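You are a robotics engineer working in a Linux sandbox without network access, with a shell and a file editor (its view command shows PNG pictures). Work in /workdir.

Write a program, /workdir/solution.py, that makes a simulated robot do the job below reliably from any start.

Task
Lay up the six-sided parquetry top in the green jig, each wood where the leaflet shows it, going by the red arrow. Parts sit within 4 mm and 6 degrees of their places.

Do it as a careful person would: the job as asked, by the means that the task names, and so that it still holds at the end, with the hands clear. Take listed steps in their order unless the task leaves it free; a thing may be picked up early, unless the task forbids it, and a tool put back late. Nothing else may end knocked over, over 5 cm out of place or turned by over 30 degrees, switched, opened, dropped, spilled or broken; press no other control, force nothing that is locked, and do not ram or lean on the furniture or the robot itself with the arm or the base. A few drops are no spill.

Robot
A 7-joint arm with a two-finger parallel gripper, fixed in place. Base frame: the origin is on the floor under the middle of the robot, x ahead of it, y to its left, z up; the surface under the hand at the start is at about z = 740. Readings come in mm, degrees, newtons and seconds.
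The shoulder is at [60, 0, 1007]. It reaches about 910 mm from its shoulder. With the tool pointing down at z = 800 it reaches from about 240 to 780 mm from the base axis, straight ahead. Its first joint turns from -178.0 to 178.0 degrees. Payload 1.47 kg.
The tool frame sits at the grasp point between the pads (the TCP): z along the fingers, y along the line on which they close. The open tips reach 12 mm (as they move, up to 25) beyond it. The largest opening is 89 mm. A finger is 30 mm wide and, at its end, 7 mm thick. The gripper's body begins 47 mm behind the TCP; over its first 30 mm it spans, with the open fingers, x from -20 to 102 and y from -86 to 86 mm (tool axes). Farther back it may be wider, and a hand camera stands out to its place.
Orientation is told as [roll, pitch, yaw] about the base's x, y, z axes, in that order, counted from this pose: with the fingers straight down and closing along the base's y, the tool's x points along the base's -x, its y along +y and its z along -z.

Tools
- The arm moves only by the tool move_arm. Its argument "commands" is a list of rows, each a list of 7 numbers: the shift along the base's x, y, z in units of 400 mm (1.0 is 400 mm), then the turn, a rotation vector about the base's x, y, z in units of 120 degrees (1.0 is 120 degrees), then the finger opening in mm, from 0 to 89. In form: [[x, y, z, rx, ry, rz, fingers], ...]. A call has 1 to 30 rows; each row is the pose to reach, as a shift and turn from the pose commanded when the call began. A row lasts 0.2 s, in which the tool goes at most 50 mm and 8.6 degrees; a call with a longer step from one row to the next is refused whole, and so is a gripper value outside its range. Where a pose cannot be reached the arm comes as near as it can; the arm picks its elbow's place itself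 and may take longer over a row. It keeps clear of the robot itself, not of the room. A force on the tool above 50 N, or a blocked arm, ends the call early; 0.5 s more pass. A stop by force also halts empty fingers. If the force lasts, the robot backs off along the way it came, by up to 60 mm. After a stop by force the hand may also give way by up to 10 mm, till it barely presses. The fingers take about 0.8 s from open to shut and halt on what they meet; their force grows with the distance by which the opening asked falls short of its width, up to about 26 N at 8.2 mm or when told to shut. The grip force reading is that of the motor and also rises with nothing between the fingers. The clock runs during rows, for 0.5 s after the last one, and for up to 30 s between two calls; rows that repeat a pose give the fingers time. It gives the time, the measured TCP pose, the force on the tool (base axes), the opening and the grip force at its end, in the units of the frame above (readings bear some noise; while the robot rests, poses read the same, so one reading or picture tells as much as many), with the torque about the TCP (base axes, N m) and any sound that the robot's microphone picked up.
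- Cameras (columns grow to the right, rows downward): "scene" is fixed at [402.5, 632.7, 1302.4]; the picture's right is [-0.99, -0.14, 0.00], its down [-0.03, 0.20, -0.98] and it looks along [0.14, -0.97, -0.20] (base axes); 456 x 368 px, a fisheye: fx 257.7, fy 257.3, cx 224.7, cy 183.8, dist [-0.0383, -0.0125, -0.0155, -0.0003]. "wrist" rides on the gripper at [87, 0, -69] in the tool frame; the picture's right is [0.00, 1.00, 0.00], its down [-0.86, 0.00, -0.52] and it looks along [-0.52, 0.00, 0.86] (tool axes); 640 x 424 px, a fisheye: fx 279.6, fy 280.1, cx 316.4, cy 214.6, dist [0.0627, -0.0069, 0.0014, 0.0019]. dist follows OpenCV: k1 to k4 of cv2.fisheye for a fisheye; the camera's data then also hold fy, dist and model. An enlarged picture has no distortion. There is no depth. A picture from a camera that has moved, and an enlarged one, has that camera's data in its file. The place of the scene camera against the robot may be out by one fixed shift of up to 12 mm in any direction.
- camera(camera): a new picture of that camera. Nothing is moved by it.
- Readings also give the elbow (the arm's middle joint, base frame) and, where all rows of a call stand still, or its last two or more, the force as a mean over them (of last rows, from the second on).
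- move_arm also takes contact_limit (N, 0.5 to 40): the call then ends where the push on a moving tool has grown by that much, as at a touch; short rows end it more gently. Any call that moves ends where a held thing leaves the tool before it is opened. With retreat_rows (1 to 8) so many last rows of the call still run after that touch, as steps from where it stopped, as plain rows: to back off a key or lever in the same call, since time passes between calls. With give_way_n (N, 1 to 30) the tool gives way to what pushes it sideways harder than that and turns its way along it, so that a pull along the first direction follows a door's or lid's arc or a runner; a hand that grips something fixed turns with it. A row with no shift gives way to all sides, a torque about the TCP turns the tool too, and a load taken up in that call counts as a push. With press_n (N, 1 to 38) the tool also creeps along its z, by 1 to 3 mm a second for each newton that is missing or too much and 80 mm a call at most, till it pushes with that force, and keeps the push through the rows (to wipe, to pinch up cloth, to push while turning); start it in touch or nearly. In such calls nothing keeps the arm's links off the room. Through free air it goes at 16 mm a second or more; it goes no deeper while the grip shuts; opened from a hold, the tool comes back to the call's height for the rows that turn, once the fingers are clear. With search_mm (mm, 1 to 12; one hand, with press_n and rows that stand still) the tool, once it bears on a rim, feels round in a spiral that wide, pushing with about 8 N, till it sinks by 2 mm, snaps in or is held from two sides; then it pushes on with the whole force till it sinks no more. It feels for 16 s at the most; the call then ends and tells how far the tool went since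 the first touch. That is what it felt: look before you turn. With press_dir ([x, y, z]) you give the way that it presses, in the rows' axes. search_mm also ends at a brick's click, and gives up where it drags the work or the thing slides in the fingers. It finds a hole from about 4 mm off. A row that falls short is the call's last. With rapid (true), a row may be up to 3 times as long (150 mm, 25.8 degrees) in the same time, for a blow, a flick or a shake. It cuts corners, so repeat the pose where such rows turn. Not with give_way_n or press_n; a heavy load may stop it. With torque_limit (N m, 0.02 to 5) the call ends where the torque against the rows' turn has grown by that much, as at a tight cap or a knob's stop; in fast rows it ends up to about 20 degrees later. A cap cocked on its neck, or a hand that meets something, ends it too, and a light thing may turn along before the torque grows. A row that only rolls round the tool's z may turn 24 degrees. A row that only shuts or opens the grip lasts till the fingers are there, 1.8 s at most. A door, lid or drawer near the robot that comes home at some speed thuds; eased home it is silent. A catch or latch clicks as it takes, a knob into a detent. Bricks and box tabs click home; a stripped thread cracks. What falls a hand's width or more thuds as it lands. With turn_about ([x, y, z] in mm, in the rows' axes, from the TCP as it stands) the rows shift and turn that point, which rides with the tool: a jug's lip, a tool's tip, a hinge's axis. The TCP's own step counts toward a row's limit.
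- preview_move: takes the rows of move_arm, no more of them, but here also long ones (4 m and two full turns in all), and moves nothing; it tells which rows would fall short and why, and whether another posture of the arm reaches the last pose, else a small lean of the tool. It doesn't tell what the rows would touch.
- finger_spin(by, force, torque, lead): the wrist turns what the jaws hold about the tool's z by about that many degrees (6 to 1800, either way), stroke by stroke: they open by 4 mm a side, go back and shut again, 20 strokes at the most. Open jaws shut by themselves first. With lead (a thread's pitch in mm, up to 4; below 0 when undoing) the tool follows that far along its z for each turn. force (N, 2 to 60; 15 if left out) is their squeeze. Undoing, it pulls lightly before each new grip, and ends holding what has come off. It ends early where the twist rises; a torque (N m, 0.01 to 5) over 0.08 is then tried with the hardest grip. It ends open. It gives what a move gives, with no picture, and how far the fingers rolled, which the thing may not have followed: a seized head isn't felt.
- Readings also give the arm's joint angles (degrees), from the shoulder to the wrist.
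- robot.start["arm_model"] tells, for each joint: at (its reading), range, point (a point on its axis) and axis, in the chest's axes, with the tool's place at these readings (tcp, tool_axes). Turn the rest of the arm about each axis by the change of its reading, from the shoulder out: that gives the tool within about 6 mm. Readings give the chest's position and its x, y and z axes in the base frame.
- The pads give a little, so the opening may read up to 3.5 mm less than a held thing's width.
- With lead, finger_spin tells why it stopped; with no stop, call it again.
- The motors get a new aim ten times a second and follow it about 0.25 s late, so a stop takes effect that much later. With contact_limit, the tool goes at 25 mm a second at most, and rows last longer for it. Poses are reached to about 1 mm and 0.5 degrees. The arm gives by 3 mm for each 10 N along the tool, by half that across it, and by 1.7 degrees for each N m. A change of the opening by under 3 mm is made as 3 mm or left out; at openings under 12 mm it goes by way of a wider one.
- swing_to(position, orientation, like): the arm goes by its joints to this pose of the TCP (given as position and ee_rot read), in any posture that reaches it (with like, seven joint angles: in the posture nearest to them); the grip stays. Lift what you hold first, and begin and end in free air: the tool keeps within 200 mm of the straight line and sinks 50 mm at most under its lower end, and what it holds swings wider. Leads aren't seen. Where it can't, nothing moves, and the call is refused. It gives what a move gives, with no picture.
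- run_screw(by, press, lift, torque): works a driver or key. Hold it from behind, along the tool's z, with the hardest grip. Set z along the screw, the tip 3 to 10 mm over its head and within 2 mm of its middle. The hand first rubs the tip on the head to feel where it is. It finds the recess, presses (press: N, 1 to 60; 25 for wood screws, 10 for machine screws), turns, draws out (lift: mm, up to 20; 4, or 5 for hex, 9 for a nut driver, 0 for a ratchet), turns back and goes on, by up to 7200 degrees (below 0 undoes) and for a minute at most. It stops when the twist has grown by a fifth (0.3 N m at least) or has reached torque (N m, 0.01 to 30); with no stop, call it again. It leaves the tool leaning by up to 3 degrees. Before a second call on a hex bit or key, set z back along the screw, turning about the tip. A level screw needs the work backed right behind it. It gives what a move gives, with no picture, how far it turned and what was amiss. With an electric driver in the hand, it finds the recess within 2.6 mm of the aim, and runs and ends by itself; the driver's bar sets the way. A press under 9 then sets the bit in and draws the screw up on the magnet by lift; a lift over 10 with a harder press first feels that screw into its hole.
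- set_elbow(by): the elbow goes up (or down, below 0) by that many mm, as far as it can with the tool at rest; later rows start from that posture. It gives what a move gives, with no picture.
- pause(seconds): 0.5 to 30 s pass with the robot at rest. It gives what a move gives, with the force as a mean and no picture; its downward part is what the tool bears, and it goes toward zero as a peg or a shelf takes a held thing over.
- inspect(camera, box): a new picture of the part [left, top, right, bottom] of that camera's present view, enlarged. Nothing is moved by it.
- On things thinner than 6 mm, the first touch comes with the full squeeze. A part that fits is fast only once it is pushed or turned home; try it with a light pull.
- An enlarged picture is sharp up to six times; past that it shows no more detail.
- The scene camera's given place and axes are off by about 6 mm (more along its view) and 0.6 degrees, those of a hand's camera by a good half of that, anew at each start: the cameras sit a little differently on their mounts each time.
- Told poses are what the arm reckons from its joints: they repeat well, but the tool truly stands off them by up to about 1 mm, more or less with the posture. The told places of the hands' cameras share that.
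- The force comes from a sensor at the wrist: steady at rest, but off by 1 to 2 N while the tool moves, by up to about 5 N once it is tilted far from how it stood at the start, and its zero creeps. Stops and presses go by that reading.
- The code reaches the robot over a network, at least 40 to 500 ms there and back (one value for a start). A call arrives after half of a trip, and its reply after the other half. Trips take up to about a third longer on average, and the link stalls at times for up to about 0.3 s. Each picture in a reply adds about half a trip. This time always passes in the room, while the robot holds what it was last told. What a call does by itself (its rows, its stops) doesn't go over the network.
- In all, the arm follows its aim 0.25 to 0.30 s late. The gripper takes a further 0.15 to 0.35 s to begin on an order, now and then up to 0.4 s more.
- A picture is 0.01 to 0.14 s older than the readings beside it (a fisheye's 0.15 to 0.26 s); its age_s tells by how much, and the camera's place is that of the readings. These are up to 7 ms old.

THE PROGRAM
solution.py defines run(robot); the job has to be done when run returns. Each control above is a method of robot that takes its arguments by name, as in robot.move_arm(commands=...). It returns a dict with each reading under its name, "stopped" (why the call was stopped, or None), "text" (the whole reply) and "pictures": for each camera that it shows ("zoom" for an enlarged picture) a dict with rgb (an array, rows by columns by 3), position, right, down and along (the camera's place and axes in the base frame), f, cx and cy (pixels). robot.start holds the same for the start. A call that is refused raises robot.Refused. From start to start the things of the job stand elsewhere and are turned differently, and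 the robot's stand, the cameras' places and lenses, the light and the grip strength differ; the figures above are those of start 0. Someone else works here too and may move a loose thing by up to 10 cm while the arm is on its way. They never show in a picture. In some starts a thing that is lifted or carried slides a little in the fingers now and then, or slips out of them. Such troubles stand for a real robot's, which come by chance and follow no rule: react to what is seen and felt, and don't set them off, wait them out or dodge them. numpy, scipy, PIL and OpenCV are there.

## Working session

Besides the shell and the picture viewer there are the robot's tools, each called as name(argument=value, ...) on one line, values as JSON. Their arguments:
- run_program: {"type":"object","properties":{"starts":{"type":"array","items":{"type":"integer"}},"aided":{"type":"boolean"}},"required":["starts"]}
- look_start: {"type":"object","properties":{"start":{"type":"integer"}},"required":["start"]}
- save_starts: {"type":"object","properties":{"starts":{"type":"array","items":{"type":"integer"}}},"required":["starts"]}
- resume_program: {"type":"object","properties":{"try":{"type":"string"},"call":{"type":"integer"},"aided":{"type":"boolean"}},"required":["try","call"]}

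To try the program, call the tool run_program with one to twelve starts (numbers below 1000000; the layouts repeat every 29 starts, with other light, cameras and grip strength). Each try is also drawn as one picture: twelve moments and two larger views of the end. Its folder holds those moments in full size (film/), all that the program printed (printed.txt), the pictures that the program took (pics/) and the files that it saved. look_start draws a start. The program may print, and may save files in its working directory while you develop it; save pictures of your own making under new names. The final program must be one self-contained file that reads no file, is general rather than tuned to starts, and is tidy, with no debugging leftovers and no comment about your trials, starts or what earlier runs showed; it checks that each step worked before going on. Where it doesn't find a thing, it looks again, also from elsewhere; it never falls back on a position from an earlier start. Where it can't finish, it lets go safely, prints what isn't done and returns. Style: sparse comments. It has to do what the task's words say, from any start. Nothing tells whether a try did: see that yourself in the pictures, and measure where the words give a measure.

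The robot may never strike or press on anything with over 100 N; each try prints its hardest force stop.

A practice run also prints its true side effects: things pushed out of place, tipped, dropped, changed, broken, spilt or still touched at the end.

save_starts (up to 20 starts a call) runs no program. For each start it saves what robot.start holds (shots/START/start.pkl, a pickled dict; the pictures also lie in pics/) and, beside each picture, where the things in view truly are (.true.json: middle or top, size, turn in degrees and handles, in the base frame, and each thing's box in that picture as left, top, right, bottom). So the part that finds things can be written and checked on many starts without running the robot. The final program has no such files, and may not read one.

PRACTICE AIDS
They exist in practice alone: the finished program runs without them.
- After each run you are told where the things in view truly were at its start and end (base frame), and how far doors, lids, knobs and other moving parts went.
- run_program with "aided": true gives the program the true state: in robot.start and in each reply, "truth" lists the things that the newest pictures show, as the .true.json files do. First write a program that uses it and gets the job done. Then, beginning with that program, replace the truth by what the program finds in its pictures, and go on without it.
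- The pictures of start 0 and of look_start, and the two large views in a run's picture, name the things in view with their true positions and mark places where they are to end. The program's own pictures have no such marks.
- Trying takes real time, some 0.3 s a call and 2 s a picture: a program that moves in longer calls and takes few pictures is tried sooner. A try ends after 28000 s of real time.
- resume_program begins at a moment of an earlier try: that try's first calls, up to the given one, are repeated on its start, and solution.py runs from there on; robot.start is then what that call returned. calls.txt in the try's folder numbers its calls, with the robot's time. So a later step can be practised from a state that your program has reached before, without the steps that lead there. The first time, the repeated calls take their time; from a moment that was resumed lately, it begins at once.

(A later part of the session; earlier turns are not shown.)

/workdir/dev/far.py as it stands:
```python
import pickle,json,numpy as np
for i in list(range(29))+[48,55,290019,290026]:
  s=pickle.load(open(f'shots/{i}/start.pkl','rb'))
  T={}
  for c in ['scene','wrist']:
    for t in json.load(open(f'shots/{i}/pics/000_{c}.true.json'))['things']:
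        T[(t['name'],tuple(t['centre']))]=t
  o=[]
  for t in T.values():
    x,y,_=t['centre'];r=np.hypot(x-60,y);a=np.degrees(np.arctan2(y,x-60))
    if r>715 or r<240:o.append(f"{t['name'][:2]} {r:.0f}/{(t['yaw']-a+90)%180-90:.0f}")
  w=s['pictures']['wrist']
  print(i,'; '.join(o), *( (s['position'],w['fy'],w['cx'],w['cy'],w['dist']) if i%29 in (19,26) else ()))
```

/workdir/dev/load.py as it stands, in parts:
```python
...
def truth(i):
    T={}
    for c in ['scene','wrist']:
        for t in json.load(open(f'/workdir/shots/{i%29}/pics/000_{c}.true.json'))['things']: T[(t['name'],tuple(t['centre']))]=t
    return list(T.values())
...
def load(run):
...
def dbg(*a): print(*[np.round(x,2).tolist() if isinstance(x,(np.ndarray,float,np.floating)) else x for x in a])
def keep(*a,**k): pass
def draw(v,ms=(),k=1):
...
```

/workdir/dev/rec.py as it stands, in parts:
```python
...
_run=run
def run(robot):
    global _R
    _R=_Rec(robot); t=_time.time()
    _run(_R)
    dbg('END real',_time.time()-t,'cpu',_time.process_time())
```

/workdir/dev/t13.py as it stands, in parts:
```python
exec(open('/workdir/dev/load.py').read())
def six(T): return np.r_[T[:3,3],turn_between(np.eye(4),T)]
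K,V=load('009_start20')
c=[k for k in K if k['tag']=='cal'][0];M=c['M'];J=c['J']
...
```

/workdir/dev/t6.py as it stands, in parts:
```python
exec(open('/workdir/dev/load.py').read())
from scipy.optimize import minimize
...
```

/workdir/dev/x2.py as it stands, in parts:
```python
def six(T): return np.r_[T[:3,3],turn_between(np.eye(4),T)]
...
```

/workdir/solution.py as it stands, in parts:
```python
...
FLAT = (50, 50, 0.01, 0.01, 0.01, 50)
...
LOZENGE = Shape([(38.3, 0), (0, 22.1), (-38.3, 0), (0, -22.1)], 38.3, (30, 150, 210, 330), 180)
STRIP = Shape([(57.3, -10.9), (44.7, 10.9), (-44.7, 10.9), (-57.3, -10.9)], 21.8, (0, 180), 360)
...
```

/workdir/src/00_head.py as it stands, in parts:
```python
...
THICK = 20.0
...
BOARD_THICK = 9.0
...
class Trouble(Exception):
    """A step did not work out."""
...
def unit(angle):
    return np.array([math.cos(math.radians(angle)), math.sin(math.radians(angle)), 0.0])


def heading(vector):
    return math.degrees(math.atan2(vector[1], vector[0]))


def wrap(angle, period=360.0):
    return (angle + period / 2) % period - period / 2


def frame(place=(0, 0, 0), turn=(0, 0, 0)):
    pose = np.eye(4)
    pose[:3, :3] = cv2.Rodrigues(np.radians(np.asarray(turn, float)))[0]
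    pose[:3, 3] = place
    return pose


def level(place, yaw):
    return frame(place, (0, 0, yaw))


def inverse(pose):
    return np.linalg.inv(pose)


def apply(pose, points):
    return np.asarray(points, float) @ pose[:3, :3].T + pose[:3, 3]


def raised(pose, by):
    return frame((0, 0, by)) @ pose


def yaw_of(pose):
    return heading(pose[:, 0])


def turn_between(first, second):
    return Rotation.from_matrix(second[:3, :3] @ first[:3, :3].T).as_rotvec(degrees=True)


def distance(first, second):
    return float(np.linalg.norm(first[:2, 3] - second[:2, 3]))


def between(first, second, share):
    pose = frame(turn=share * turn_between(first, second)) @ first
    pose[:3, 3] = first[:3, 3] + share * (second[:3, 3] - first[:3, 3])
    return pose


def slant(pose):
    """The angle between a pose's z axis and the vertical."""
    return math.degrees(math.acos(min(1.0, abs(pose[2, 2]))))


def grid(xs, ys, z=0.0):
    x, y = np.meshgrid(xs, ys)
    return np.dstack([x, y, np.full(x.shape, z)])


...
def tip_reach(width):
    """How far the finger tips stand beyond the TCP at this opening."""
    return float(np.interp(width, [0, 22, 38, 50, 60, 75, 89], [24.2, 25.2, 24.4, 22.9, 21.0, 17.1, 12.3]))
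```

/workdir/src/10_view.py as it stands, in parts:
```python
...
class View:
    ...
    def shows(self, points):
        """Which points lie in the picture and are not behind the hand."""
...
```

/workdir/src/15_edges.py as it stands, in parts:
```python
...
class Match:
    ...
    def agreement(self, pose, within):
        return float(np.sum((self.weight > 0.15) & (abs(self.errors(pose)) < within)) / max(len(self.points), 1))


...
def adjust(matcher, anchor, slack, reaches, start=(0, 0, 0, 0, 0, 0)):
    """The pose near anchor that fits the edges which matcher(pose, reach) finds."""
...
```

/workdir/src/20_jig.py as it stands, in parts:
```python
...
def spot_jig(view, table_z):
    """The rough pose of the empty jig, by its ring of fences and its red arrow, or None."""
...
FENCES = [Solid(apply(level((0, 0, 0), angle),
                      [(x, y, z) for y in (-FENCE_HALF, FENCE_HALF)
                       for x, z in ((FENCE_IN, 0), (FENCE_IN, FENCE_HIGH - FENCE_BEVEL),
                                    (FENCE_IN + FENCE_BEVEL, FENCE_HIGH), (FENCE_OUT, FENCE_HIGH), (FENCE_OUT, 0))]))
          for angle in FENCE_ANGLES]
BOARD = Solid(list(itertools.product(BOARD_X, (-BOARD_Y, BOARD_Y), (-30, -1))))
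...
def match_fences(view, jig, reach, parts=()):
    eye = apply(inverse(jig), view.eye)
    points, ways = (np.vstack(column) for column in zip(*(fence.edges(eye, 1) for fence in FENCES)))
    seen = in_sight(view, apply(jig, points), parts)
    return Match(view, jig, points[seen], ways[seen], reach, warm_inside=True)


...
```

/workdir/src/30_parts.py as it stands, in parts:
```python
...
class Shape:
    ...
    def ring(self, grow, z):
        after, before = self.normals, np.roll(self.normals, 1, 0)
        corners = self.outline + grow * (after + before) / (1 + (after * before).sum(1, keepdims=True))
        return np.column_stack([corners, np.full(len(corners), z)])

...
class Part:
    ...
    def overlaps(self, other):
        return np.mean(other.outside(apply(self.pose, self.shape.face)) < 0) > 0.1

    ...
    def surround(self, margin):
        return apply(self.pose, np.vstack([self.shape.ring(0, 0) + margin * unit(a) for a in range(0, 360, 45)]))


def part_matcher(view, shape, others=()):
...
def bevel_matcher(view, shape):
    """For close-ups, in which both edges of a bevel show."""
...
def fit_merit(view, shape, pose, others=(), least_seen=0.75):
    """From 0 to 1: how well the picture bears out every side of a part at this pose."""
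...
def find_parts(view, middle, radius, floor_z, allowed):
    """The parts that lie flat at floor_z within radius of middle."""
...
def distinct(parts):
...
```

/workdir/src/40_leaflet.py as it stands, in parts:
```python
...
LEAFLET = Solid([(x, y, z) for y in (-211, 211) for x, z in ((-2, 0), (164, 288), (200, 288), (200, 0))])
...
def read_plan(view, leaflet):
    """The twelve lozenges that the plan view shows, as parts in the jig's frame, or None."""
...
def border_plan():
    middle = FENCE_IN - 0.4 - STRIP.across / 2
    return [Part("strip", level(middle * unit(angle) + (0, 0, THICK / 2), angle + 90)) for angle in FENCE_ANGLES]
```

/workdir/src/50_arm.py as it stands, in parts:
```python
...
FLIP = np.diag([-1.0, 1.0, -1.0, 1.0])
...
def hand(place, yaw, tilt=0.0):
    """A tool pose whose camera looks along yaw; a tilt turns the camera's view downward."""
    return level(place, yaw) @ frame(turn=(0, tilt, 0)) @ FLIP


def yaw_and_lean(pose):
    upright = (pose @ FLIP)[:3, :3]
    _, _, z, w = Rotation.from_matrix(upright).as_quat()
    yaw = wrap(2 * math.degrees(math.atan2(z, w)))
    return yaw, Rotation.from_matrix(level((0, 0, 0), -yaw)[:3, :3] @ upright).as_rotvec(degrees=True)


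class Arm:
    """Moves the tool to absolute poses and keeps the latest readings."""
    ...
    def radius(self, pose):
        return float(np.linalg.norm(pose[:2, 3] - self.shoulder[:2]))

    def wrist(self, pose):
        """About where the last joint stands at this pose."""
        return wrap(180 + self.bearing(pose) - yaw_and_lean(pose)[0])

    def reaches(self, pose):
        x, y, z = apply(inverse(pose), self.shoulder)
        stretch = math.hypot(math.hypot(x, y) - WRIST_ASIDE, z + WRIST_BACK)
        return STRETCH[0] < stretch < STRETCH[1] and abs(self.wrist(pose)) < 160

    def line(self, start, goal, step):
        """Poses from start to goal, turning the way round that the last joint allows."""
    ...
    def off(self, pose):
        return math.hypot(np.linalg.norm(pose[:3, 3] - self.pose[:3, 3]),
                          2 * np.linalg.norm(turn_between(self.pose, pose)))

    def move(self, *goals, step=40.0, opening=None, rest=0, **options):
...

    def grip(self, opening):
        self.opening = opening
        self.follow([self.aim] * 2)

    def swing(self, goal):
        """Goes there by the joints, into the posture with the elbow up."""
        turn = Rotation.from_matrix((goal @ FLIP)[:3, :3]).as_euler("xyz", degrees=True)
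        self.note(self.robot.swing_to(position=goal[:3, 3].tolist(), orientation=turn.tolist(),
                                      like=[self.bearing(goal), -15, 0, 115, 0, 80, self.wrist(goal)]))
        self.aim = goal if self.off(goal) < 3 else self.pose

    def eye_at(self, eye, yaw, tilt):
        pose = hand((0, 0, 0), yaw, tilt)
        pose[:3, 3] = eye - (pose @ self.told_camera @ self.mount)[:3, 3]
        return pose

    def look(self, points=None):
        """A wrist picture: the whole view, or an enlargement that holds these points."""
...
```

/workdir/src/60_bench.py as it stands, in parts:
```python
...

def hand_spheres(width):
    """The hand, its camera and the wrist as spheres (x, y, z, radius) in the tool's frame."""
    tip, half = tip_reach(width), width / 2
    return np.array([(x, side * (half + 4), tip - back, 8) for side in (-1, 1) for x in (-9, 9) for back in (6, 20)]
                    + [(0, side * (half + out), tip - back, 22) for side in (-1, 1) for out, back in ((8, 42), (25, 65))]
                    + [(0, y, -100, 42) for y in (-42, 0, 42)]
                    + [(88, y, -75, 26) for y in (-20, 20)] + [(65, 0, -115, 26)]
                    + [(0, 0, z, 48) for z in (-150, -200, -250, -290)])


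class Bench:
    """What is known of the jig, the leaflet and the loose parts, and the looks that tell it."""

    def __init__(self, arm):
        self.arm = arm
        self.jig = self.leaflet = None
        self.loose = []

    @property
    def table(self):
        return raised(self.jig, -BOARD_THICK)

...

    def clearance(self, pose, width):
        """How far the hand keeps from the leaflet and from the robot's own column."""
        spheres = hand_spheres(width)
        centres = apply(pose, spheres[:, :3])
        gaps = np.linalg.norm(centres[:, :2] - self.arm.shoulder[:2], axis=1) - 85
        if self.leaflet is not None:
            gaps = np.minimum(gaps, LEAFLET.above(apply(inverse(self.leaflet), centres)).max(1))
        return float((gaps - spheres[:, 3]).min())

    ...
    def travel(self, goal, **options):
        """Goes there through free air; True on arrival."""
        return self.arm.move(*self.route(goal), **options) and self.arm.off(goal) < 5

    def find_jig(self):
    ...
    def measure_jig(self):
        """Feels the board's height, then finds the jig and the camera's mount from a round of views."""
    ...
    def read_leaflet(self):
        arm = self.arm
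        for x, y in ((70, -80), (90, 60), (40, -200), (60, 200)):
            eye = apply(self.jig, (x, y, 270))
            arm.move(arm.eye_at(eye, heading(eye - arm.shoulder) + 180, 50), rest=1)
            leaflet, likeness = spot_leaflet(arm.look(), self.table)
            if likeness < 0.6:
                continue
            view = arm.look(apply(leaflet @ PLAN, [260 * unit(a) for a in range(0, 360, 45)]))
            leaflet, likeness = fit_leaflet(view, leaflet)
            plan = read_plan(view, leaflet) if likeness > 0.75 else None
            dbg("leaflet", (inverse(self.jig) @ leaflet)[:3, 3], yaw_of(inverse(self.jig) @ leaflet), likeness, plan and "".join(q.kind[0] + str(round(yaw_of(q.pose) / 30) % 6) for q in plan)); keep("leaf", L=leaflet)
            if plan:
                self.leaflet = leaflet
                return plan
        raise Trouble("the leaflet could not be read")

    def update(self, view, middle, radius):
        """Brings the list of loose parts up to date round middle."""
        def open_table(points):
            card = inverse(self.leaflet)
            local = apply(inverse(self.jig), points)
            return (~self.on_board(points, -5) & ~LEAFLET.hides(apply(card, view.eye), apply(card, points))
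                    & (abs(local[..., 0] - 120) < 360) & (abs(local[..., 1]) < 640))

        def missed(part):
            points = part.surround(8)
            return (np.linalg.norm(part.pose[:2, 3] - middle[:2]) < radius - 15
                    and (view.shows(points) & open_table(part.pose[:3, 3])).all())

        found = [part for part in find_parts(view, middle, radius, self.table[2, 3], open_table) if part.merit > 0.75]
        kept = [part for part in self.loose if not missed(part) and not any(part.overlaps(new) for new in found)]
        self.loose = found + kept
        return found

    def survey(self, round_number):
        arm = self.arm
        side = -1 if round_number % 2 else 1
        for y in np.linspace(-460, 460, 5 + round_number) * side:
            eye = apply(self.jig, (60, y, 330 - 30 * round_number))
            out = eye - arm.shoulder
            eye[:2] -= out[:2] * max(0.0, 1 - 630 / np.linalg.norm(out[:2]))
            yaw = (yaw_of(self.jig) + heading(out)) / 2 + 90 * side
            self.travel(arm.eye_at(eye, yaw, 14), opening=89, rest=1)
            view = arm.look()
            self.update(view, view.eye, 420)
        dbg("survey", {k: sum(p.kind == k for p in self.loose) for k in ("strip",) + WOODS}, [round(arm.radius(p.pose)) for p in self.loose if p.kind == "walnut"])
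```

```bash
cd /workdir && python3 - <<'EOF'
def sub(p,a,b):
    s=open(p).read();assert a in s,(p,a);open(p,'w').write(s.replace(a,b))
p='src/60_bench.py'
s=open(p).read()
a=s.index('def hand_spheres');b=s.index('class Bench')
s=s[:a]+'''def hand_spheres(width):
    """The fingers, the hand, its camera and the wrist as spheres (x, y, z, radius) in the tool's frame."""
    tip, half = tip_reach(width), width / 2
    finger = [(x, out, back, 0) for x in np.linspace(-15, 15, 13)
              for out, back in ((0, 0), (3.7, 0), (7.5, 0), (0, 7), (7.5, 7), (0, 14), (7.5, 14), (0, 21), (14, 21))]
    finger += [(0, 10, 44, 20), (0, 25, 65, 22)]
    return np.array([(x, side * (half + out), tip - back, size) for side in (-1, 1) for x, out, back, size in finger]
                    + [(0, y, -100, 44) for y in (-42, 0, 42)]
                    + [(88, y, -75, 29) for y in (-20, 20)] + [(65, 0, -115, 29)]
                    + [(0, 0, z, 55) for z in (-160, -200, -250, -290)])


'''+s[b:]
open(p,'w').write(s)
sub(p,'''        self.loose = []

''','''        self.loose, self.slots, self.laid = [], [], {}
        self.table_spots = []

''')
sub(p,'''    def clearance(self''','''    def on_table(self, points):
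        """Which points lie among places where something has been seen to stand."""
        corners = np.vstack([apply(self.jig, BOARD.corners), *self.table_spots])
        sides = ConvexHull(corners[:, :2]).equations
        return (points[..., :2] @ sides[:, :2].T + sides[:, 2]).max(-1) < 5

    def lies_flat(self, part):
        return slant(part.pose) < 3 and part.pose[2, 3] < self.table[2, 3] + THICK / 2 + 3

    def others(self, part=None):
        return [other for other in (*self.loose, *self.laid.values()) if other is not part]

    def gaps(self, points, parts):
        """How far the points keep from the jig, the leaflet and these parts."""
        bodies = [(solid, self.jig) for solid in (BOARD, *FENCES)] + [(LEAFLET, self.leaflet)]
        bodies += [(part.shape.sharp, part.pose) for part in parts]
        return np.min([solid.above(apply(inverse(pose), points)).max(-1) for solid, pose in bodies], axis=0)

    def room(self, pose, width, parts):
        """How far the hand keeps from the table, the jig, the leaflet and these parts."""
        spheres = hand_spheres(width)
        centres = apply(pose, spheres[:, :3])
        near = [part for part in parts if distance(part.pose, pose) < 200]
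        return float((np.minimum(self.gaps(centres, near), centres[:, 2] - self.table[2, 3]) - spheres[:, 3]).min())

    def clearance(self''')
sub(p,'''                self.leaflet = leaflet
                return plan
''','''                self.leaflet, self.slots = leaflet, border_plan() + plan
                return
''')
sub(p,'''        found = [part for part in find_parts(view, middle, radius, self.table[2, 3], open_table) if part.merit > 0.75]
        kept = [part for part in self.loose if not missed(part) and not any(part.overlaps(new) for new in found)]
        self.loose = found + kept
        return found
''','''        def refit(part):
            others = [other for other in self.others(part) if distance(other.pose, part.pose) < 150]
            pose, _ = adjust(part_matcher(view, part.shape, others), part.pose, FLAT, (5, 3, 2))
            return Part(part.kind, pose, fit_merit(view, part.shape, pose, others, 0.5))

        expected = [part for part in self.loose if in_view(part)]
        found = find_parts(view, middle, radius, self.table[2, 3], open_table) + [refit(part) for part in expected]
        found = distinct([part for part in found if part.merit > 0.75])
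        self.loose = found + [part for part in self.loose
                              if part not in expected and not any(part.overlaps(new) for new in found)]
        self.table_spots += [part.pose[:3, 3] for part in found]
''')
sub(p,'''        def missed(part):
            points = part.surround(8)
            return (np.linalg.norm(part.pose[:2, 3] - middle[:2]) < radius - 15
                    and (view.shows(points) & open_table(part.pose[:3, 3])).all())
''','''        def in_view(part):
            return (self.lies_flat(part) and np.linalg.norm(part.pose[:2, 3] - middle[:2]) < radius - 15
                    and open_table(part.pose[:3, 3]) and view.shows(part.surround(4)).mean() > 0.9)
''')
sub(p,'1 - 630 /','1 - 590 /')
EOF
cat > src/70_plan.py <<'EOF'
# ---------------------------------------------------------------- planning

ABOVE = 60.0
HOVER = 34.0
RAKE = 18.0

# The hand comes down against `up` to `start`, grips `across` (or only pushes, if None) and goes to `end`.
Move = namedtuple("Move", "cost part start up across opening end slot", defaults=(None, None, None))


def pinches(part, pitches, offsets, rises):
    """Ways to take a part by two parallel faces, the easiest first."""
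    moves = []
    for (normal, across), side in itertools.product(part.shape.grips, (1, -1)):
        closing = side * part.pose[:3, :3] @ normal
        roll = math.degrees(math.asin(np.clip(closing[2], -1, 1)))
        if abs(roll) > 46:
            continue
        base = level(part.pose[:3, 3], heading(closing) - 90) @ frame(turn=(roll, 0, 0))
        to_tool = frame((0, 0, tip_reach(across))) @ FLIP
        moves += [Move(abs(roll) + abs(pitch) + abs(offset) + 2 * rise, part,
                       base @ frame((offset, 0, rise), (0, pitch, 0)) @ to_tool, base[:3, 2], across)
                  for pitch, offset, rise in itertools.product(pitches, offsets, rises)]
    return sorted(moves, key=lambda move: move.cost)


def pad_area(move):
    """How much (mm²) of the worse placed pad lies on the part."""
    to_part = inverse(move.part.pose) @ move.start
    pads = [[(x, side * (move.across / 2 - 0.3), tip_reach(move.across) - back)
             for x in range(-14, 15, 4) for back in range(1, 25, 2)] for side in (-1, 1)]
    return 8 * (move.part.shape.solid.above(apply(to_part, pads)).max(-1) < 0).sum(1).min()


def cheapest(moves):
    return min(moves, key=lambda move: move.cost, default=None)


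class Planner:
    """Chooses what to do with which part."""

    def __init__(self, arm, bench):
        self.arm, self.bench = arm, bench
        self.failures = []

    def effort(self, move):
        """The move with the costs of getting there, of a strained wrist and of having failed before."""
        arm = self.arm
        away = arm.off(raised(move.start, ABOVE))
        strain = max(abs(arm.wrist(move.start)), abs(arm.wrist(move.end)), 80) - 80
        failed = sum(apart(move.start, pose) < 12 for pose in self.failures)
        return move._replace(cost=move.cost + min(away / 4, 10) + strain / 5 + arm.radius(move.start) / 40 + 15 * failed)

    def open_to(self, pose, width, parts, room):
        return (self.arm.reaches(pose) and self.arm.reaches(raised(pose, ABOVE))
                and self.bench.clearance(pose, width) > 1 and self.bench.room(pose, width, parts) > room)

    def with_opening(self, move):
        """The move with the widest useful opening that fits among the other things, or None."""
        if not self.arm.reaches(move.start) or pad_area(move) < 90:
            return None
        others = self.bench.others(move.part)
        for spare in (14, 9, 5):
            if all(self.open_to(frame(back * move.up) @ move.start, move.across + spare, others, 1.8) for back in (0, 12)):
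                return move._replace(opening=move.across + spare, cost=move.cost + 2 * (14 - spare))
        return None

    def release_height(self, end, across):
        """How far above its seat a part must be let go, so that the fingers stay off its neighbours."""
        others = list(self.bench.laid.values())
        return next((height for height in np.arange(0.5, THICK, 0.5)
                     if self.bench.room(raised(end, height), across + 4, others) > 1.3), THICK)

    def lay(self, parts, slots):
        """Straight from where it lies into a slot."""
        moves = []
        for part in parts:
            if part.kind != slots[0].kind or slant(part.pose) > 3:
                continue
            grasps = filter(None, map(self.with_opening, pinches(part, [0], (0, -6, 6, -12, 12), [0])))
            for move, slot, turn in itertools.product(grasps, slots, part.shape.turns):
                end = self.bench.jig @ slot.pose @ level((0, 0, 0), turn) @ inverse(part.pose) @ move.start
                if self.arm.reaches(end):
                    moves.append(self.effort(move._replace(end=end, slot=slot)))
        laid = list(self.bench.laid.values())
        return cheapest(move._replace(cost=move.cost + 6 * (self.bench.room(move.end, move.across + 4, laid) < 1.3))
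                        for move in sorted(moves, key=lambda move: move.cost)[:60]
                        if self.bench.clearance(move.end, move.opening) > 3)

    def shift(self, parts):
        """To a free spot within easy reach, where it lies flat."""
        moves = []
        for part in parts:
            ways = pinches(part, range(-50, 51, 10), (0, -8, 8, -16, 16, -26, 26, -36, 36), (0, 3, 6, 10, 16))
            grasps = itertools.islice(filter(None, map(self.with_opening, ways)), 6)
            moves += [self.effort(move) for move in map(self.with_spot, grasps) if move]
        return cheapest(moves)

    def with_spot(self, move):
        """The move with an end at which the part can be let go on the table, or None."""
        arm, bench, part = self.arm, self.bench, move.part
        others = bench.others(part)
        spots = grid(*[np.arange(-640, 641, 20.0)] * 2).reshape(-1, 3)
        spots = spots[abs(np.linalg.norm(spots, axis=1) - 480) < 150] + (*arm.shoulder[:2], bench.table[2, 3] + 4)
        spots = spots[bench.on_table(spots)]
        crowding = np.maximum(part.shape.outline.max() + 25 - bench.gaps(spots, others), 0)
        spots = spots[np.argsort(np.linalg.norm(spots - part.pose[:3, 3], axis=1) + 30 * crowding)]
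        # A part that stands on its side is leant over so far that it falls flat.
        face = part.pose[:3, 2] * math.copysign(1, part.pose[2, 2])
        axis = np.cross(face, (0, 0, 1))
        flatten = frame(turn=axis / (np.linalg.norm(axis) + 1e-9) * min(slant(part.pose), 52))
        tool = flatten @ frame(-part.pose[:3, 3]) @ move.start
        spheres = hand_spheres(move.opening)
        lowest = min(apply(flatten, part.corners() - part.pose[:3, 3])[:, 2].min(),
                     (apply(tool, spheres[:, :3])[:, 2] - spheres[:, 3]).min() - 1.5)
        for spot in spots[:40:4]:
            for turn in sorted(range(-180, 180, 20), key=abs):
                end = level((*spot[:2], bench.table[2, 3] - lowest), turn) @ tool
                if (self.open_to(end, move.opening, others, 1) and (part.shape is LOZENGE or abs(arm.wrist(end)) > 30)
                        and all(map(arm.reaches, arm.line(raised(move.start, 45), raised(end, 45), 30)))):
                    return move._replace(end=end, slot=None)
        return None

    def rake(self, parts):
        """Pushed along the table, where it is too far, too near or too hemmed in to be gripped."""
        moves = []
        for part, turn in itertools.product(parts, range(0, 360, 20)):
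            way = unit(self.arm.bearing(part.pose) + turn)
            cost, length = self.rake_length(part, way)
            for yaw, tilt in itertools.product((0, 180), (0, 20, -20, 30, 40, 50)) if length else ():
                start = self.behind(part, way, heading(way) + yaw, tilt)
                end = frame((length + 6) * way) @ start
                if (self.open_to(start, RAKE, self.bench.others(), 2)
                        and all(self.open_to(between(start, end, share), RAKE, [], 2) for share in (0.3, 0.6, 1))):
                    move = Move(cost + abs(tilt) / 3, part, start, np.array([0, 0, 1.0]), None, RAKE, end)
                    moves.append(self.effort(move))
                    break
        return cheapest(moves)

    def rake_length(self, part, way):
        bench, options = self.bench, [(math.inf, 0)]
        others, struck = bench.others(part), 0
        for length in range(10, 190, 10):
            moved = frame(length * way) @ part.pose
            rim = apply(moved, part.shape.solid.points) * (1, 1, 0) + (0, 0, bench.table[2, 3] + 4)
            if bench.gaps(rim, []).min() < min(length / 10 - 2, 8) or not bench.on_table(moved[:3, 3]):
                break
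            gap = bench.gaps(rim, others).min()
            struck += gap < 0
            strain = max(abs(self.arm.radius(moved) - 480) - 210, 0)
            if length >= 40:
                options.append((length / 10 + 5 * struck + np.clip(16 - gap, 0, 16) + strain, length))
        return min(options)

    def behind(self, part, way, yaw, tilt):
        """The pose in which the finger tips stand just behind the part."""
        tips = hand_spheres(RAKE)
        tips = tips[tips[:, 3] == 0, :3]
        pose = hand((0, 0, 0), yaw, tilt)
        pose[:3, 3] = part.pose[:3, 3] - tip_reach(RAKE) * pose[:3, 2]
        pose[2, 3] += self.bench.table[2, 3] + 5 + abs(tilt) / 10 - apply(pose, tips)[:, 2].min()
        while part.shape.solid.above(apply(inverse(part.pose) @ pose, tips)).max(-1).min() < 4:
            pose[:3, 3] -= 2 * way
        return pose


EOF
cat > src/80_job.py <<'EOF'
# ---------------------------------------------------------------- the job

class Job:
    def __init__(self, robot):
        self.arm = Arm(robot)
        self.bench = Bench(self.arm)
        self.planner = Planner(self.arm, self.bench)

    def prepare(self):
        bench = self.bench
        bench.find_jig()
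        if not (bench.measure_jig() or bench.measure_jig()):
            raise Trouble("the jig could not be measured")
        bench.read_leaflet()
        for round_number in range(3):
            bench.survey(round_number)
            if not bench.missing():
                return

    def lay_up(self):
        bench, troubles = self.bench, 0
        for _ in range(80):
            if not bench.open_slots():
                return
            move = self.choose()
            try:
                self.carry_out(move)
            except Trouble as trouble:
                dbg("TROUBLE", trouble)
                troubles += 1
                if troubles > 12:
                    raise
                self.planner.failures.append(move.start)
                place = self.arm.pose[:3, 3]
                self.let_go()
                bench.look_round(place)

    def plan(self):
        bench, planner = self.bench, self.planner
        slots = bench.open_slots()
        slots = [slot for slot in slots if slot.kind == slots[0].kind]
        for parts in ([part for part in bench.loose if not bench.lies_flat(part)],
                      [part for part in bench.loose if part.kind == slots[0].kind]):
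            move = planner.lay(parts, slots) or planner.shift(parts) or planner.rake(filter(bench.lies_flat, parts))
            if move:
                return move
        raise Trouble(f"no {slots[0].kind} can be got at")

    def choose(self):
        """Goes over the next part and returns the move that a fresh look at it bears out."""
        arm, bench = self.arm, self.bench
        move = self.plan()
        for _ in range(8):
            above = raised(move.start, ABOVE)
            opening = 80 if bench.clearance(above, 80) > 3 else move.opening
            if not bench.travel(above, opening=opening, rest=1):
                self.planner.failures.append(move.start)
                bench.unwind()
            elif not bench.lies_flat(move.part):
                return move
            else:
                bench.update(arm.look(), move.part.pose[:3, 3], 130)
                if bench.missing():
                    bench.look_round(move.part.pose[:3, 3])
            move = self.plan()
            if arm.off(raised(move.start, ABOVE)) < 20:
                return move
        raise Trouble("the parts are not where they seem to be")

    def carry_out(self, move):
        dbg("MOVE", move.part.kind, "lay" if move.slot else "shift" if move.across else "rake", round(move.cost), six(move.part.pose), "r", round(self.arm.radius(move.part.pose)), "lean", slant(move.start), "open", move.opening)
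        self.reach_down(move)
        if move.across is None:
            self.rake(move)
        elif move.slot is None:
            self.pick_up(move)
            self.set_down(move)
        else:
            self.pick_up(move)
            self.lay(move)

    def reach_down(self, move):
        arm = self.arm
        arm.move(frame(28 * move.up) @ move.start, step=15, opening=move.opening, rest=1)
        arm.move(move.start, step=5, contact_limit=4)
        if arm.off(move.start) > 3:
            raise Trouble("the fingers met something on the way down")

    def rake(self, move):
        self.bench.loose.remove(move.part)
        self.arm.move(move.end, step=7, contact_limit=8)
        back = move.start[:3, 3] - move.end[:3, 3]
        self.arm.move(frame(6 * back / np.linalg.norm(back)) @ self.arm.aim)
        self.arm.rise(ABOVE)
        self.bench.look_round(self.arm.pose[:3, 3])

    def pick_up(self, move):
        arm = self.arm
        arm.grip(0)
        if abs(arm.width - move.across) > 3:
            raise Trouble("the grip missed")
        self.bench.loose.remove(move.part)
        lift = max(self.bench.jig[2, 3] + HOVER + 4 - move.part.corners()[:, 2].min(), 16)
        self.carry(arm.move(frame(8 * move.up) @ arm.aim, raised(arm.aim, lift), step=20), move)

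    def carry(self, arrived, move):
        if self.arm.width < move.across - 4:
            raise Trouble(f"a {move.part.kind} slipped out of the fingers")
        if not arrived:
            raise Trouble("the arm was stopped on its way")

    def set_down(self, move):
        arm, bench = self.arm, self.bench
        self.carry(bench.travel(raised(move.end, HOVER + BOARD_THICK + 4), step=30), move)
        self.carry(arm.move(raised(move.end, 26), step=20), move)
        arm.move(raised(move.end, -1), step=4, contact_limit=3)
        arm.grip(move.opening)
        arm.rise(ABOVE)
        bench.look_round((move.end @ inverse(move.start) @ move.part.pose)[:3, 3])

    def held_pose(self, shape, expected):
        """Where the part truly sits in the fingers, or None."""
        view = self.arm.look(apply(expected, shape.ring(12, 0)))
        keep("held", P=expected, kind="strip" if shape is STRIP else "maple")
        tool = self.arm.pose
        for slide, sink, pitch in ((0, 0, 0), (0, 4, 0), (6, 0, 0), (-6, 0, 0), (0, 2, 10), (0, 2, -10)):
            pivot = tool @ frame((0, 0, 20))
            pose = pivot @ frame((slide, 0, sink), (0, pitch, 0)) @ inverse(pivot) @ expected
            pose, _ = adjust(part_matcher(view, shape), pose, (5, 5, 0.5, 0.3, 0.3, 5), (4, 3, 2))
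            pose, match = adjust(bevel_matcher(view, shape), pose, [5] * 6, (1.5, 1.0, 0.7, 0.5, 0.4, 0.3))
            dbg("held", six(inverse(tool) @ pose @ inverse(expected) @ tool), match.agreement(pose, 0.2))
            if match.agreement(pose, 0.2) > 0.72:
                return pose
        return None

    def lay(self, move):
        arm, bench, shape = self.arm, self.bench, move.part.shape
        held = inverse(move.start) @ move.part.pose
        seat = inverse(bench.jig) @ move.end @ held
        self.carry(bench.travel(raised(move.end, HOVER + 8), step=30), move)
        nudge = np.zeros(3)
        for _ in range(5):
            self.carry(arm.move(raised(bench.jig @ seat @ inverse(held), HOVER), step=10, rest=1), move)
            pose = self.held_pose(shape, arm.pose @ held)
            if pose is None:
                break
            held = inverse(arm.pose) @ pose
            jig = bench.sight_jig(arm.look(), [move.part.at(pose)])
            keep("hover", P=pose, kind=move.part.kind)
            end = frame(nudge) @ jig @ seat @ inverse(held)
            height = self.planner.release_height(bench.jig @ seat @ inverse(held), move.across)
            if height > 16:
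                break
            self.carry(arm.move(raised(end, THICK + 8), raised(end, THICK + 2), step=4), move)
            dbg("err", (arm.pose @ held - end @ held)[:2, 3], turn_between(end, arm.pose), "jig", (jig - bench.jig)[:2, 3], "low", height)
            arm.move(raised(end, THICK), raised(end, height), step=2, contact_limit=10)
            self.carry(True, move)
            left = (arm.pose @ held - end @ held)[2, 3]
            dbg("in", (arm.pose @ held - end @ held)[:3, 3], turn_between(end, arm.pose), arm.force, arm.torque)
            if left < height + 2.5:
                if shape is STRIP:
                    arm.move(frame(-1.2 * (jig @ seat)[:3, 1]) @ arm.aim, step=0.6, contact_limit=3)
                arm.grip(move.across + 4)
                self.press_home(move.part.at(bench.jig @ seat), move.slot)
                return
        self.carry(arm.rise(20), move)
        aside = self.planner.with_spot(move._replace(part=move.part.at(arm.pose @ held), start=arm.pose))
        if aside is None:
            raise Trouble("there is no room to put the part down")
        self.set_down(aside)
        bench.check_jig()

    def press_home(self, part, slot):
        arm, bench = self.arm, self.bench
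        flush = hand(part.pose[:3, 3] + (0, 0, THICK / 2 + tip_reach(0)), yaw_and_lean(arm.pose)[0])
        arm.rise(flush[2, 3] + 20 - arm.pose[2, 3])
        arm.move(raised(flush, 18), opening=0, rest=2)
        arm.move(raised(flush, -4), step=3, contact_limit=4)
        dbg("seat", arm.pose[2, 3] - flush[2, 3])
        if arm.pose[2, 3] > flush[2, 3] + 1:
            arm.move(raised(flush, -6), step=2, contact_limit=16)
            dbg("seat2", arm.pose[2, 3] - flush[2, 3])
        proud = arm.pose[2, 3] - flush[2, 3]
        arm.rise(40)
        if abs(proud) > 1.5:
            raise Trouble(f"a {part.kind} did not seat")
        bench.laid[slot] = part
        bench.check_jig()

    def let_go(self):
        arm = self.arm
        if arm.opening == 0 and arm.width > 5:
            arm.move(raised(arm.aim, self.bench.table[2, 3] + 28 - arm.aim[2, 3]), step=5, contact_limit=3)
            arm.grip(min(arm.width + 8, 89))
        arm.rise(ABOVE)


def run(robot):
    job = Job(robot)
    try:
        job.prepare()
        job.lay_up()
    except (Trouble, robot.Refused) as trouble:
        print(f"Stopped: {trouble}.")
EOF
python3 - <<'EOF'
def sub(p,a,b):
    s=open(p).read();assert a in s,(p,a);open(p,'w').write(s.replace(a,b))
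sub('/workdir/src/50_arm.py','''        return math.hypot(np.linalg.norm(pose[:3, 3] - self.pose[:3, 3]),
                          2 * np.linalg.norm(turn_between(self.pose, pose)))
''','''        return apart(self.pose, pose)
''')
sub('/workdir/src/50_arm.py','''    def grip(self''','''    def rise(self, by):
        goal = raised(self.aim, by)
        return self.move(goal, step=25) or self.move(goal, step=25)

    def grip(self''')
sub('/workdir/src/00_head.py','''def between(''','''def apart(first, second):
    """How much two poses differ, with a degree counted as 2 mm."""
    return math.hypot(np.linalg.norm(first[:3, 3] - second[:3, 3]), 2 * np.linalg.norm(turn_between(first, second)))


def between(''')
p='/workdir/src/60_bench.py'
s=open(p).read().rstrip()+'''

    def open_slots(self):
        return [slot for slot in self.slots if slot not in self.laid]

    def missing(self):
        return Counter(slot.kind for slot in self.open_slots()) - Counter(part.kind for part in self.loose)

    def unwind(self):
        """Brings the arm back into its easy posture, high over the near edge of the table."""
        arm = self.arm
        bearing = arm.bearing(arm.pose)
        place = arm.shoulder * (1, 1, 0) + 380 * unit(bearing) + (0, 0, self.table[2, 3] + 230)
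        arm.rise(40)
        self.travel(hand(place, yaw_and_lean(arm.pose)[0]))
        arm.swing(hand(place, bearing + 180))

    def look_round(self, place):
        arm = self.arm
        out = (place - arm.shoulder) * (1, 1, 0)
        eye = arm.shoulder * (1, 1, 0) + np.clip(np.linalg.norm(out) + 30, 390, 720) * unit(heading(out))
        self.travel(arm.eye_at(eye + (0, 0, self.table[2, 3] + 270), heading(out) + 180, 20), opening=89, rest=1)
        self.update(arm.look(), place, 220)
        if self.missing():
            self.survey(0)

    def sight_jig(self, view, parts=()):
        """The jig's pose as it appears from the arm's present posture."""
        parts = [*parts, *(part for part in self.others() if distance(part.pose, self.jig) < 200)]
        jig, match = adjust(lambda pose, reach: match_fences(view, pose, reach, parts),
                            self.jig, (3, 3, 0.001, 0.001, 0.001, 0.5), (3, 2, 1.2, 0.8))
        dbg("sight", len(match.points), match.agreement(jig, 0.5))
        return jig if match.agreement(jig, 0.5) > 0.6 and apart(jig, self.jig) < 4 else self.jig

    def check_jig(self):
        arm = self.arm
        yaw = yaw_and_lean(arm.pose)[0]
        self.travel(arm.eye_at(self.jig[:3, 3] + (0, 0, 230) - 30 * unit(yaw), yaw, 15), opening=89, rest=1)
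        view = arm.look(apply(self.jig, [135 * unit(a) for a in range(0, 360, 30)]))
        view.pose = self.jig @ inverse(self.sight_jig(view)) @ view.pose
        keep("top", laid=[(self.slots.index(s), p.kind, p.pose) for s, p in self.laid.items()], pose=view.pose)
        out = []
        for slot, part in self.laid.items():
            others = [other for other in self.laid.values() if other is not part]
            pose, match = adjust(part_matcher(view, part.shape, others), part.pose, FLAT, (3, 2, 1.2))
            part.pose = pose
            d = six(inverse(self.jig @ slot.pose) @ pose); out.append(f"{part.kind[0]}{d[0]:.1f},{d[1]:.1f},{wrap(d[5], 180):.1f}:{match.agreement(pose, 1):.1f}")
        dbg("LAID", *out)


'''
open(p,'w').write(s)
sub('/workdir/dev/rec.py','def keep(','def six(T): return np.r_[T[:3,3],turn_between(np.eye(4),T)]\ndef keep(')
sub('/workdir/dev/load.py','def keep(','def six(T): return np.r_[T[:3,3],turn_between(np.eye(4),T)]\ndef keep(')
sub('/workdir/dev/rec.py',"    _run(_R)\n","    _run(_R)\n    _R.p.flush()\n")
EOF
cat > dev/t14.py <<'EOF'
exec(open('/workdir/dev/load.py').read())
class R: start=pickle.load(open('/workdir/shots/19/start.pkl','rb'))
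cal=pickle.load(open('/workdir/dev/cal007.pkl','rb'));print(type(cal),list(cal.keys()) if isinstance(cal,dict) else len(cal))
print([type(x) for x in cal[list(cal.keys())[0]]])
EOF
python3 dev/t14.py; cat dev/t6.py
```

```text
<class 'dict'> [25, 13, 16, 19, 1]
[<class 'numpy.ndarray'>, <class 'numpy.ndarray'>]
exec(open('/workdir/dev/load.py').read())
from scipy.optimize import minimize
C=pickle.load(open('/workdir/dev/cal007.pkl','rb'));ims=[]
def plane(J,x,us,vs):
    G=grid(us,vs);a=np.radians(x[1])
    return apply(J,np.dstack([x[0]+G[...,1]*np.sin(a),-G[...,0],-8.8+G[...,1]*np.cos(a)]))
for s in (25,13,16,19,1):
    K,_=load(f'007_start{s}');M,J=C[s]
    V=[k['view'](M) for k in K if k['tag'] in('leaf','survey')]
    def f(x,b):
        P=plane(J,x,np.arange(-190,190,2),np.arange(20,150,2));c=0
        A=cv2.GaussianBlur(lightness(V[0].colours(P)),(0,0),b);a=V[0].shows(P)
        for v in V[2:6]:
            ok=a&v.shows(P)
            if ok.sum()>500: c-=np.corrcoef(A[ok],cv2.GaussianBlur(lightness(v.colours(P)),(0,0),b)[ok])[0,1]
        return c
    x=[265,25]
    for b in(4,1): r=minimize(f,x,args=(b,),method='Nelder-Mead',options=dict(xatol=.05));x=r.x
    print(s,x,r.fun)
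    if s in(25,19):
        im=[k['view'](M) for k in K if k['tag']=='leaf'][0].colours(plane(J,x,np.arange(-240,240,.5),np.arange(350,-20,-.5))).copy();im[::100,::4]=(255,0,0);im[::4,80::100]=(255,0,0);ims.append(im)
tile(ims,2)
```

```bash
cd /workdir && cat > dev/t14.py <<'EOF'
exec(open('/workdir/dev/load.py').read())
cal=pickle.load(open('/workdir/dev/cal007.pkl','rb'))
K,V=load('009_start20');c=[k for k in K if k['tag']=='cal'][0];l=[k for k in K if k['tag']=='leaf'][0]
plan=read_plan(l['view'](c['M']),l['L'])
print([(p.kind[0],p.pose[:2,3].round(),round(yaw_of(p.pose))) for p in plan])
for i in map(int,sys.argv[1:]):
    class R: start=pickle.load(open(f'/workdir/shots/{i}/start.pkl','rb'))
    job=Job(R);b=job.bench;arm=job.arm
    b.jig=cal[i][1] if i in cal else spot_jig(arm.first_view,740)
    if b.jig is None: print(i,'no jig');continue
    b.leaflet=b.table@frame((260,0,0));b.slots=border_plan()+plan
    for t in truth(i):
        k='strip' if 'strip' in t['name'] else t['name'].split()[0]
        b.loose.append(Part(k,level((*t['centre'][:2],b.table[2,3]+10),t['yaw'])));b.table_spots.append(np.array(t['centre']))
    out=[]
    for n in range(30):
        t=time.time()
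        try: m=job.plan()
        except Trouble as e: out.append(str(e)+str([(round(arm.radius(p.pose))) for p in b.loose]));break
        kind='lay' if m.slot else 'shift' if m.across else 'rake'
        new=m.part.at(m.end@inverse(m.start)@m.part.pose)
        out.append(f"{m.part.kind[0]}{m.cost:.0f}" if m.slot else f"[{m.part.kind[0]} {kind} c{m.cost:.0f} r{arm.radius(m.part.pose):.0f}>{arm.radius(new.pose):.0f} lean{slant(m.start):.0f} w{arm.wrist(m.start):.0f} t{time.time()-t:.1f}]")
        b.loose.remove(m.part)
        if m.slot: b.laid[m.slot]=new
        else: b.loose.append(new)
        arm.pose=m.end
    print(i,*out)
EOF
time python3 dev/t14.py 19 21 26 4 22 7 18 27 2 25 0 1
```

```text
[('m', array([68., -0.]), -90), ('m', array([  0., -39.]), -90), ('m', array([ 0., 39.]), -90), ('m', array([-68.,  -0.]), -90), ('c', array([ 34., -58.]), 30), ('c', array([34., 19.]), 30), ('c', array([-34., -19.]), 30), ('c', array([-34.,  58.]), 30), ('w', array([ 34., -19.]), 150), ('w', array([-34., -58.]), 150), ('w', array([34., 58.]), 150), ('w', array([-34.,  19.]), 150)]
19 s22 s27 s27 [s shift c58 r788>481 lean20 w-38 t0.2] s22 [s shift c66 r803>487 lean30 w45 t0.1] s22 no strip can be got at[853, 630, 730, 395, 561, 589, 553, 358, 468, 706, 686]
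21 s24 s24 s25 s27 s31 no strip can be got at[845, 289, 457, 626, 423, 744, 474, 580, 368, 263, 485]
26 s24 s26 s27 s28 [s shift c38 r730>591 lean10 w28 t0.1] s25 [s rake c89 r820>676 lean40 w20 t0.2] s27 m24 m34 [m shift c38 r723>626 lean10 w59 t0.1] m32 [m shift c49 r752>617 lean20 w55 t0.1] m31 c27 c28 c29 c31 w28 [w shift c87 r865>628 lean50 w-26 t0.1] w32 no walnut can be got at[]
4 s24 s26 s27 s28 s41 no strip can be got at[810, 582, 445, 462, 594, 606, 314, 390, 472, 318, 458]
22 s24 s25 s28 s28 [s rake c57 r811>675 lean40 w0 t0.3] s27 [s rake c80 r774>684 lean30 w19 t0.2] s31 m19 m20 m30 m31 c24 c27 c28 c33 w28 w33 no walnut can be got at[]
7 s25 s27 s27 s28 s28 [s shift c38 r731>623 lean10 w-6 t0.1] s26 m21 m24 m30 m33 c29 c31 c31 [c shift c87 r837>628 lean50 w38 t0.3] c32 w27 w32 no walnut can be got at[]
18 no jig
27 s22 s24 s24 s25 s27 s53 m22 m22 m30 m31 c25 c31 c31 [c shift c51 r191>331 lean20 w-45 t0.2] c24 w26 w26 no walnut can be got at[]
2 no jig
25 s21 s21 s25 s32 s37 s39 m19 m24 m30 [m shift c50 r795>628 lean20 w-21 t0.1] m32 c28 c29 c32 [c shift c26 r218>331 lean10 w31 t0.1] c24 w24 w26 no walnut can be got at[]
0 s23 s27 s27 s27 [s shift c38 r727>523 lean10 w2 t0.2] s23 [s shift c49 r781>487 lean20 w-16 t0.1] s22 m18 m21 m30 m31 c25 c27 c28 [c shift c47 r454>466 lean0 w61 t1.2] c28 w31 w31 no walnut can be got at[]
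1 s23 s24 s26 s27 s37 [s shift c48 r731>607 lean20 w-70 t0.1] s25 m24 m24 m32 m46 c24 c26 c29 c32 w27 w31 no walnut can be got at[]
real	0m27.976s
user	0m27.721s
sys	0m0.249s
```

```bash
cd /workdir && cat >> dev/t14.py <<'EOF'
    if b.loose:
        p=b.loose[0];print('part',six(inverse(b.jig)@p.pose),'jig',six(b.jig))
        for turn in range(100,280,20):
            way=unit(arm.bearing(p.pose)+turn);o=[]
            for tilt in (30,40,50,55):
                s=job.planner.behind(p,way,heading(way),tilt);x,y,z=apply(inverse(s),arm.shoulder)
                o.append((round(math.hypot(math.hypot(x,y)-76,z+246.8)),round(b.clearance(s,18)),round(b.room(s,18,b.others()),1)))
            print(turn,job.planner.rake_length(p,way),o)
EOF
python3 dev/t14.py 19 21 4; grep -n "reach\|648\|246" dev/far.py dev/meas.py | head
```

```text
[('m', array([68., -0.]), -90), ('m', array([  0., -39.]), -90), ('m', array([ 0., 39.]), -90), ('m', array([-68.,  -0.]), -90), ('c', array([ 34., -58.]), 30), ('c', array([34., 19.]), 30), ('c', array([-34., -19.]), 30), ('c', array([-34.,  58.]), 30), ('w', array([ 34., -19.]), 150), ('w', array([-34., -58.]), 150), ('w', array([34., 58.]), 150), ('w', array([-34.,  19.]), 150)]
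19 s22 s27 s27 [s shift c58 r788>481 lean20 w-38 t0.2] s22 [s shift c66 r803>487 lean30 w45 t0.1] s22 no strip can be got at[853, 630, 730, 395, 561, 589, 553, 358, 468, 706, 686]
part [156.28 425.4    1.     0.     0.   -28.85] jig [574.57 100.02 748.71   0.     0.    -0.15]
100 (inf, 0) [(769, 101, 4.7), (767, 116, 4.3), (767, 129, 4.2), (769, 137, 3.3)]
120 (inf, 0) [(753, 125, 4.9), (738, 132, 4.4), (729, 137, 4.2), (726, 139, 4.3)]
140 (inf, 0) [(734, 128, 5.2), (711, 129, 4.7), (698, 129, 4.2), (692, 129, 3.3)]
160 (np.float64(53.42067025232154), 170) [(713, 128, 4.7), (686, 123, 4.4), (677, 121, 4.2), (671, 119, 3.4)]
180 (np.float64(59.73349633751343), 160) [(697, 126, 5.3), (670, 115, 4.8), (658, 109, 4.2), (654, 105, 3.3)]
200 (np.float64(54.307059274480096), 180) [(694, 126, 4.8), (670, 112, 5.8), (654, 101, 4.2), (650, 97, 4.6)]
220 (np.float64(52.14845404580058), 180) [(713, 130, 5.9), (691, 124, 5.4), (678, 113, 4.2), (674, 109, 4.1)]
240 (np.float64(106.50008762700043), 180) [(740, 119, 5.3), (727, 105, 4.9), (721, 93, 4.2), (718, 86, 3.3)]
260 (inf, 0) [(768, 120, 4.9), (766, 97, 4.4), (767, 75, 4.2), (769, 59, 3.4)]
21 s24 s24 s25 s27 s31 no strip can be got at[845, 289, 457, 626, 423, 744, 474, 580, 368, 263, 485]
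part [ 240.9 -384.1    1.    -0.    -0.  -143. ] jig [ 473.1 -150.9  749.     0.     0.     0. ]
100 (inf, 0) [(760, 61, 6.0), (758, 30, 5.5), (759, 2, 1.6), (761, -16, -15.7)]
120 (inf, 0) [(736, 66, 5.4), (722, 43, 5.0), (716, 28, 4.2), (714, 20, 4.5)]
140 (np.float64(82.75774104291304), 120) [(708, 72, 5.7), (686, 52, 5.2), (675, 44, 4.2), (669, 40, 3.3)]
160 (np.float64(17.0), 170) [(688, 72, 5.7), (662, 71, 5.3), (648, 61, 4.2), (642, 56, 3.3)]
180 (np.float64(16.0), 160) [(685, 82, 5.2), (658, 71, 4.7), (647, 65, 4.2), (643, 61, 3.8)]
200 (np.float64(17.0), 170) [(699, 85, 5.4), (673, 79, 5.0), (662, 77, 4.2), (656, 75, 3.7)]
220 (np.float64(103.2408878098471), 80) [(725, 87, 5.6), (702, 87, 5.1), (687, 87, 4.2), (683, 87, 4.5)]
240 (inf, 0) [(742, 86, 4.7), (729, 91, 5.8), (721, 95, 4.2), (718, 98, 3.3)]
260 (inf, 0) [(762, 57, 4.4), (759, 71, 5.6), (760, 86, 4.2), (761, 92, 3.3)]
4 s24 s26 s27 s28 s41 no strip can be got at[810, 582, 445, 462, 594, 606, 314, 390, 472, 318, 458]
part [337.6 297.4   1.    0.    0.  133. ] jig [473.4   5.6 749.    0.    0.    0. ]
100 (inf, 0) [(726, -42, -41.6), (724, -22, -22.0), (725, -7, -7.4), (727, -1, -0.9)]
120 (inf, 0) [(708, -21, -21.3), (694, -7, -7.1), (685, 6, 4.2), (683, 12, 3.9)]
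140 (np.float64(17.0), 170) [(698, -3, -3.0), (677, 2, 2.0), (661, 7, 4.8), (656, 9, 4.8)]
160 (np.float64(13.0), 130) [(668, 0, 0.1), (644, 0, -0.4), (633, -1, -0.7), (628, -1, -0.9)]
180 (np.float64(37.02363465418048), 100) [(652, -4, -4.2), (627, -10, -10.2), (616, -14, -13.7), (612, -16, -16.2)]
200 (np.float64(79.63334116757702), 60) [(651, -7, -6.6), (625, -18, -18.5), (611, -26, -26.1), (606, -31, -30.6)]
220 (np.float64(98.70110779573699), 40) [(671, -13, -13.2), (649, -13, -12.6), (637, -20, -19.5), (632, -25, -25.4)]
240 (inf, 0) [(698, -12, -11.6), (685, -33, -32.9), (679, -44, -44.2), (677, -49, -48.8)]
260 (inf, 0) [(726, -8, -8.3), (724, -34, -33.8), (725, -58, -57.6), (727, -67, -66.5)]
```

```bash
cd /workdir && python3 - <<'EOF'
s=open('dev/t14.py').read()
a=s.index('    out=[]')
open('dev/t15.py','w').write(s[:a]+'''
    def st(s): x,y,z=apply(inverse(s),arm.shoulder);return math.hypot(math.hypot(x,y)-76,z+246.8)
    if i==19: print('call33',st(tp(dict(position=[468.1,505.7,990],ee_rot=[0,13.9,112.6]))))
    for p in b.loose:
        if arm.radius(p.pose)<765: continue
        res=[]
        for roll in (0,8,14,20,25):
            best=(999,)
            for (n,ac),side,sg,pitch,off in itertools.product(p.shape.grips[:-1],(1,-1),(1,-1),range(-30,51,10),(0,-16,16,-36,36) if p.kind=='strip' else (0,-10,10)):
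                base=level(p.pose[:3,3],heading(side*p.pose[:3,:3]@n)-90)
                T=base@frame((off,0,abs(pitch)/10),(sg*roll,0,0))@frame(turn=(0,pitch,0))@frame((0,0,25))@FLIP
                if st(T)<best[0] and abs(arm.wrist(T))<160 and b.clearance(T,33)>1: best=(round(st(T)),pitch,off)
            res.append(best)
        print(i,p.kind,round(arm.radius(p.pose)),res)
''')
EOF
python3 dev/t15.py 19 21 4 26 22 7 | tail -n +2
```

```text
call33 647.7332896997787
19 strip 788 [(554, 50, 36), (541, 50, 36), (533, 50, 36), (527, 50, 36), (523, 50, 36)]
19 strip 853 [(719, 50, 36), (694, 40, 36), (675, -30, -36), (656, 30, 36), (641, -30, -36)]
19 strip 803 [(589, 50, 36), (573, 50, 36), (563, 50, 36), (554, 50, 36), (547, 50, 36)]
21 strip 845 [(745, 30, 36), (714, -20, -36), (689, 20, 36), (667, 20, 36), (650, 20, 36)]
4 strip 810 [(686, 50, 36), (659, 40, 36), (638, -30, -36), (618, 30, 36), (603, 30, 36)]
26 strip 820 [(696, 40, 36), (669, 40, 36), (648, -30, -36), (628, 30, 36), (614, -20, -36)]
26 walnut 865 [(627, 50, 10), (620, 50, 10), (616, 50, 10), (613, 50, 10), (611, 50, 10)]
22 strip 811 [(657, 50, 36), (636, 50, 36), (618, 40, 36), (602, 40, 36), (590, 30, 36)]
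22 strip 774 [(681, 30, -36), (647, 20, 0), (623, 20, 0), (597, 20, 36), (580, -10, -36)]
7 cherry 837 [(621, 50, 10), (600, 50, 0), (597, 50, 0), (585, 50, 10), (584, 50, 10)]
```

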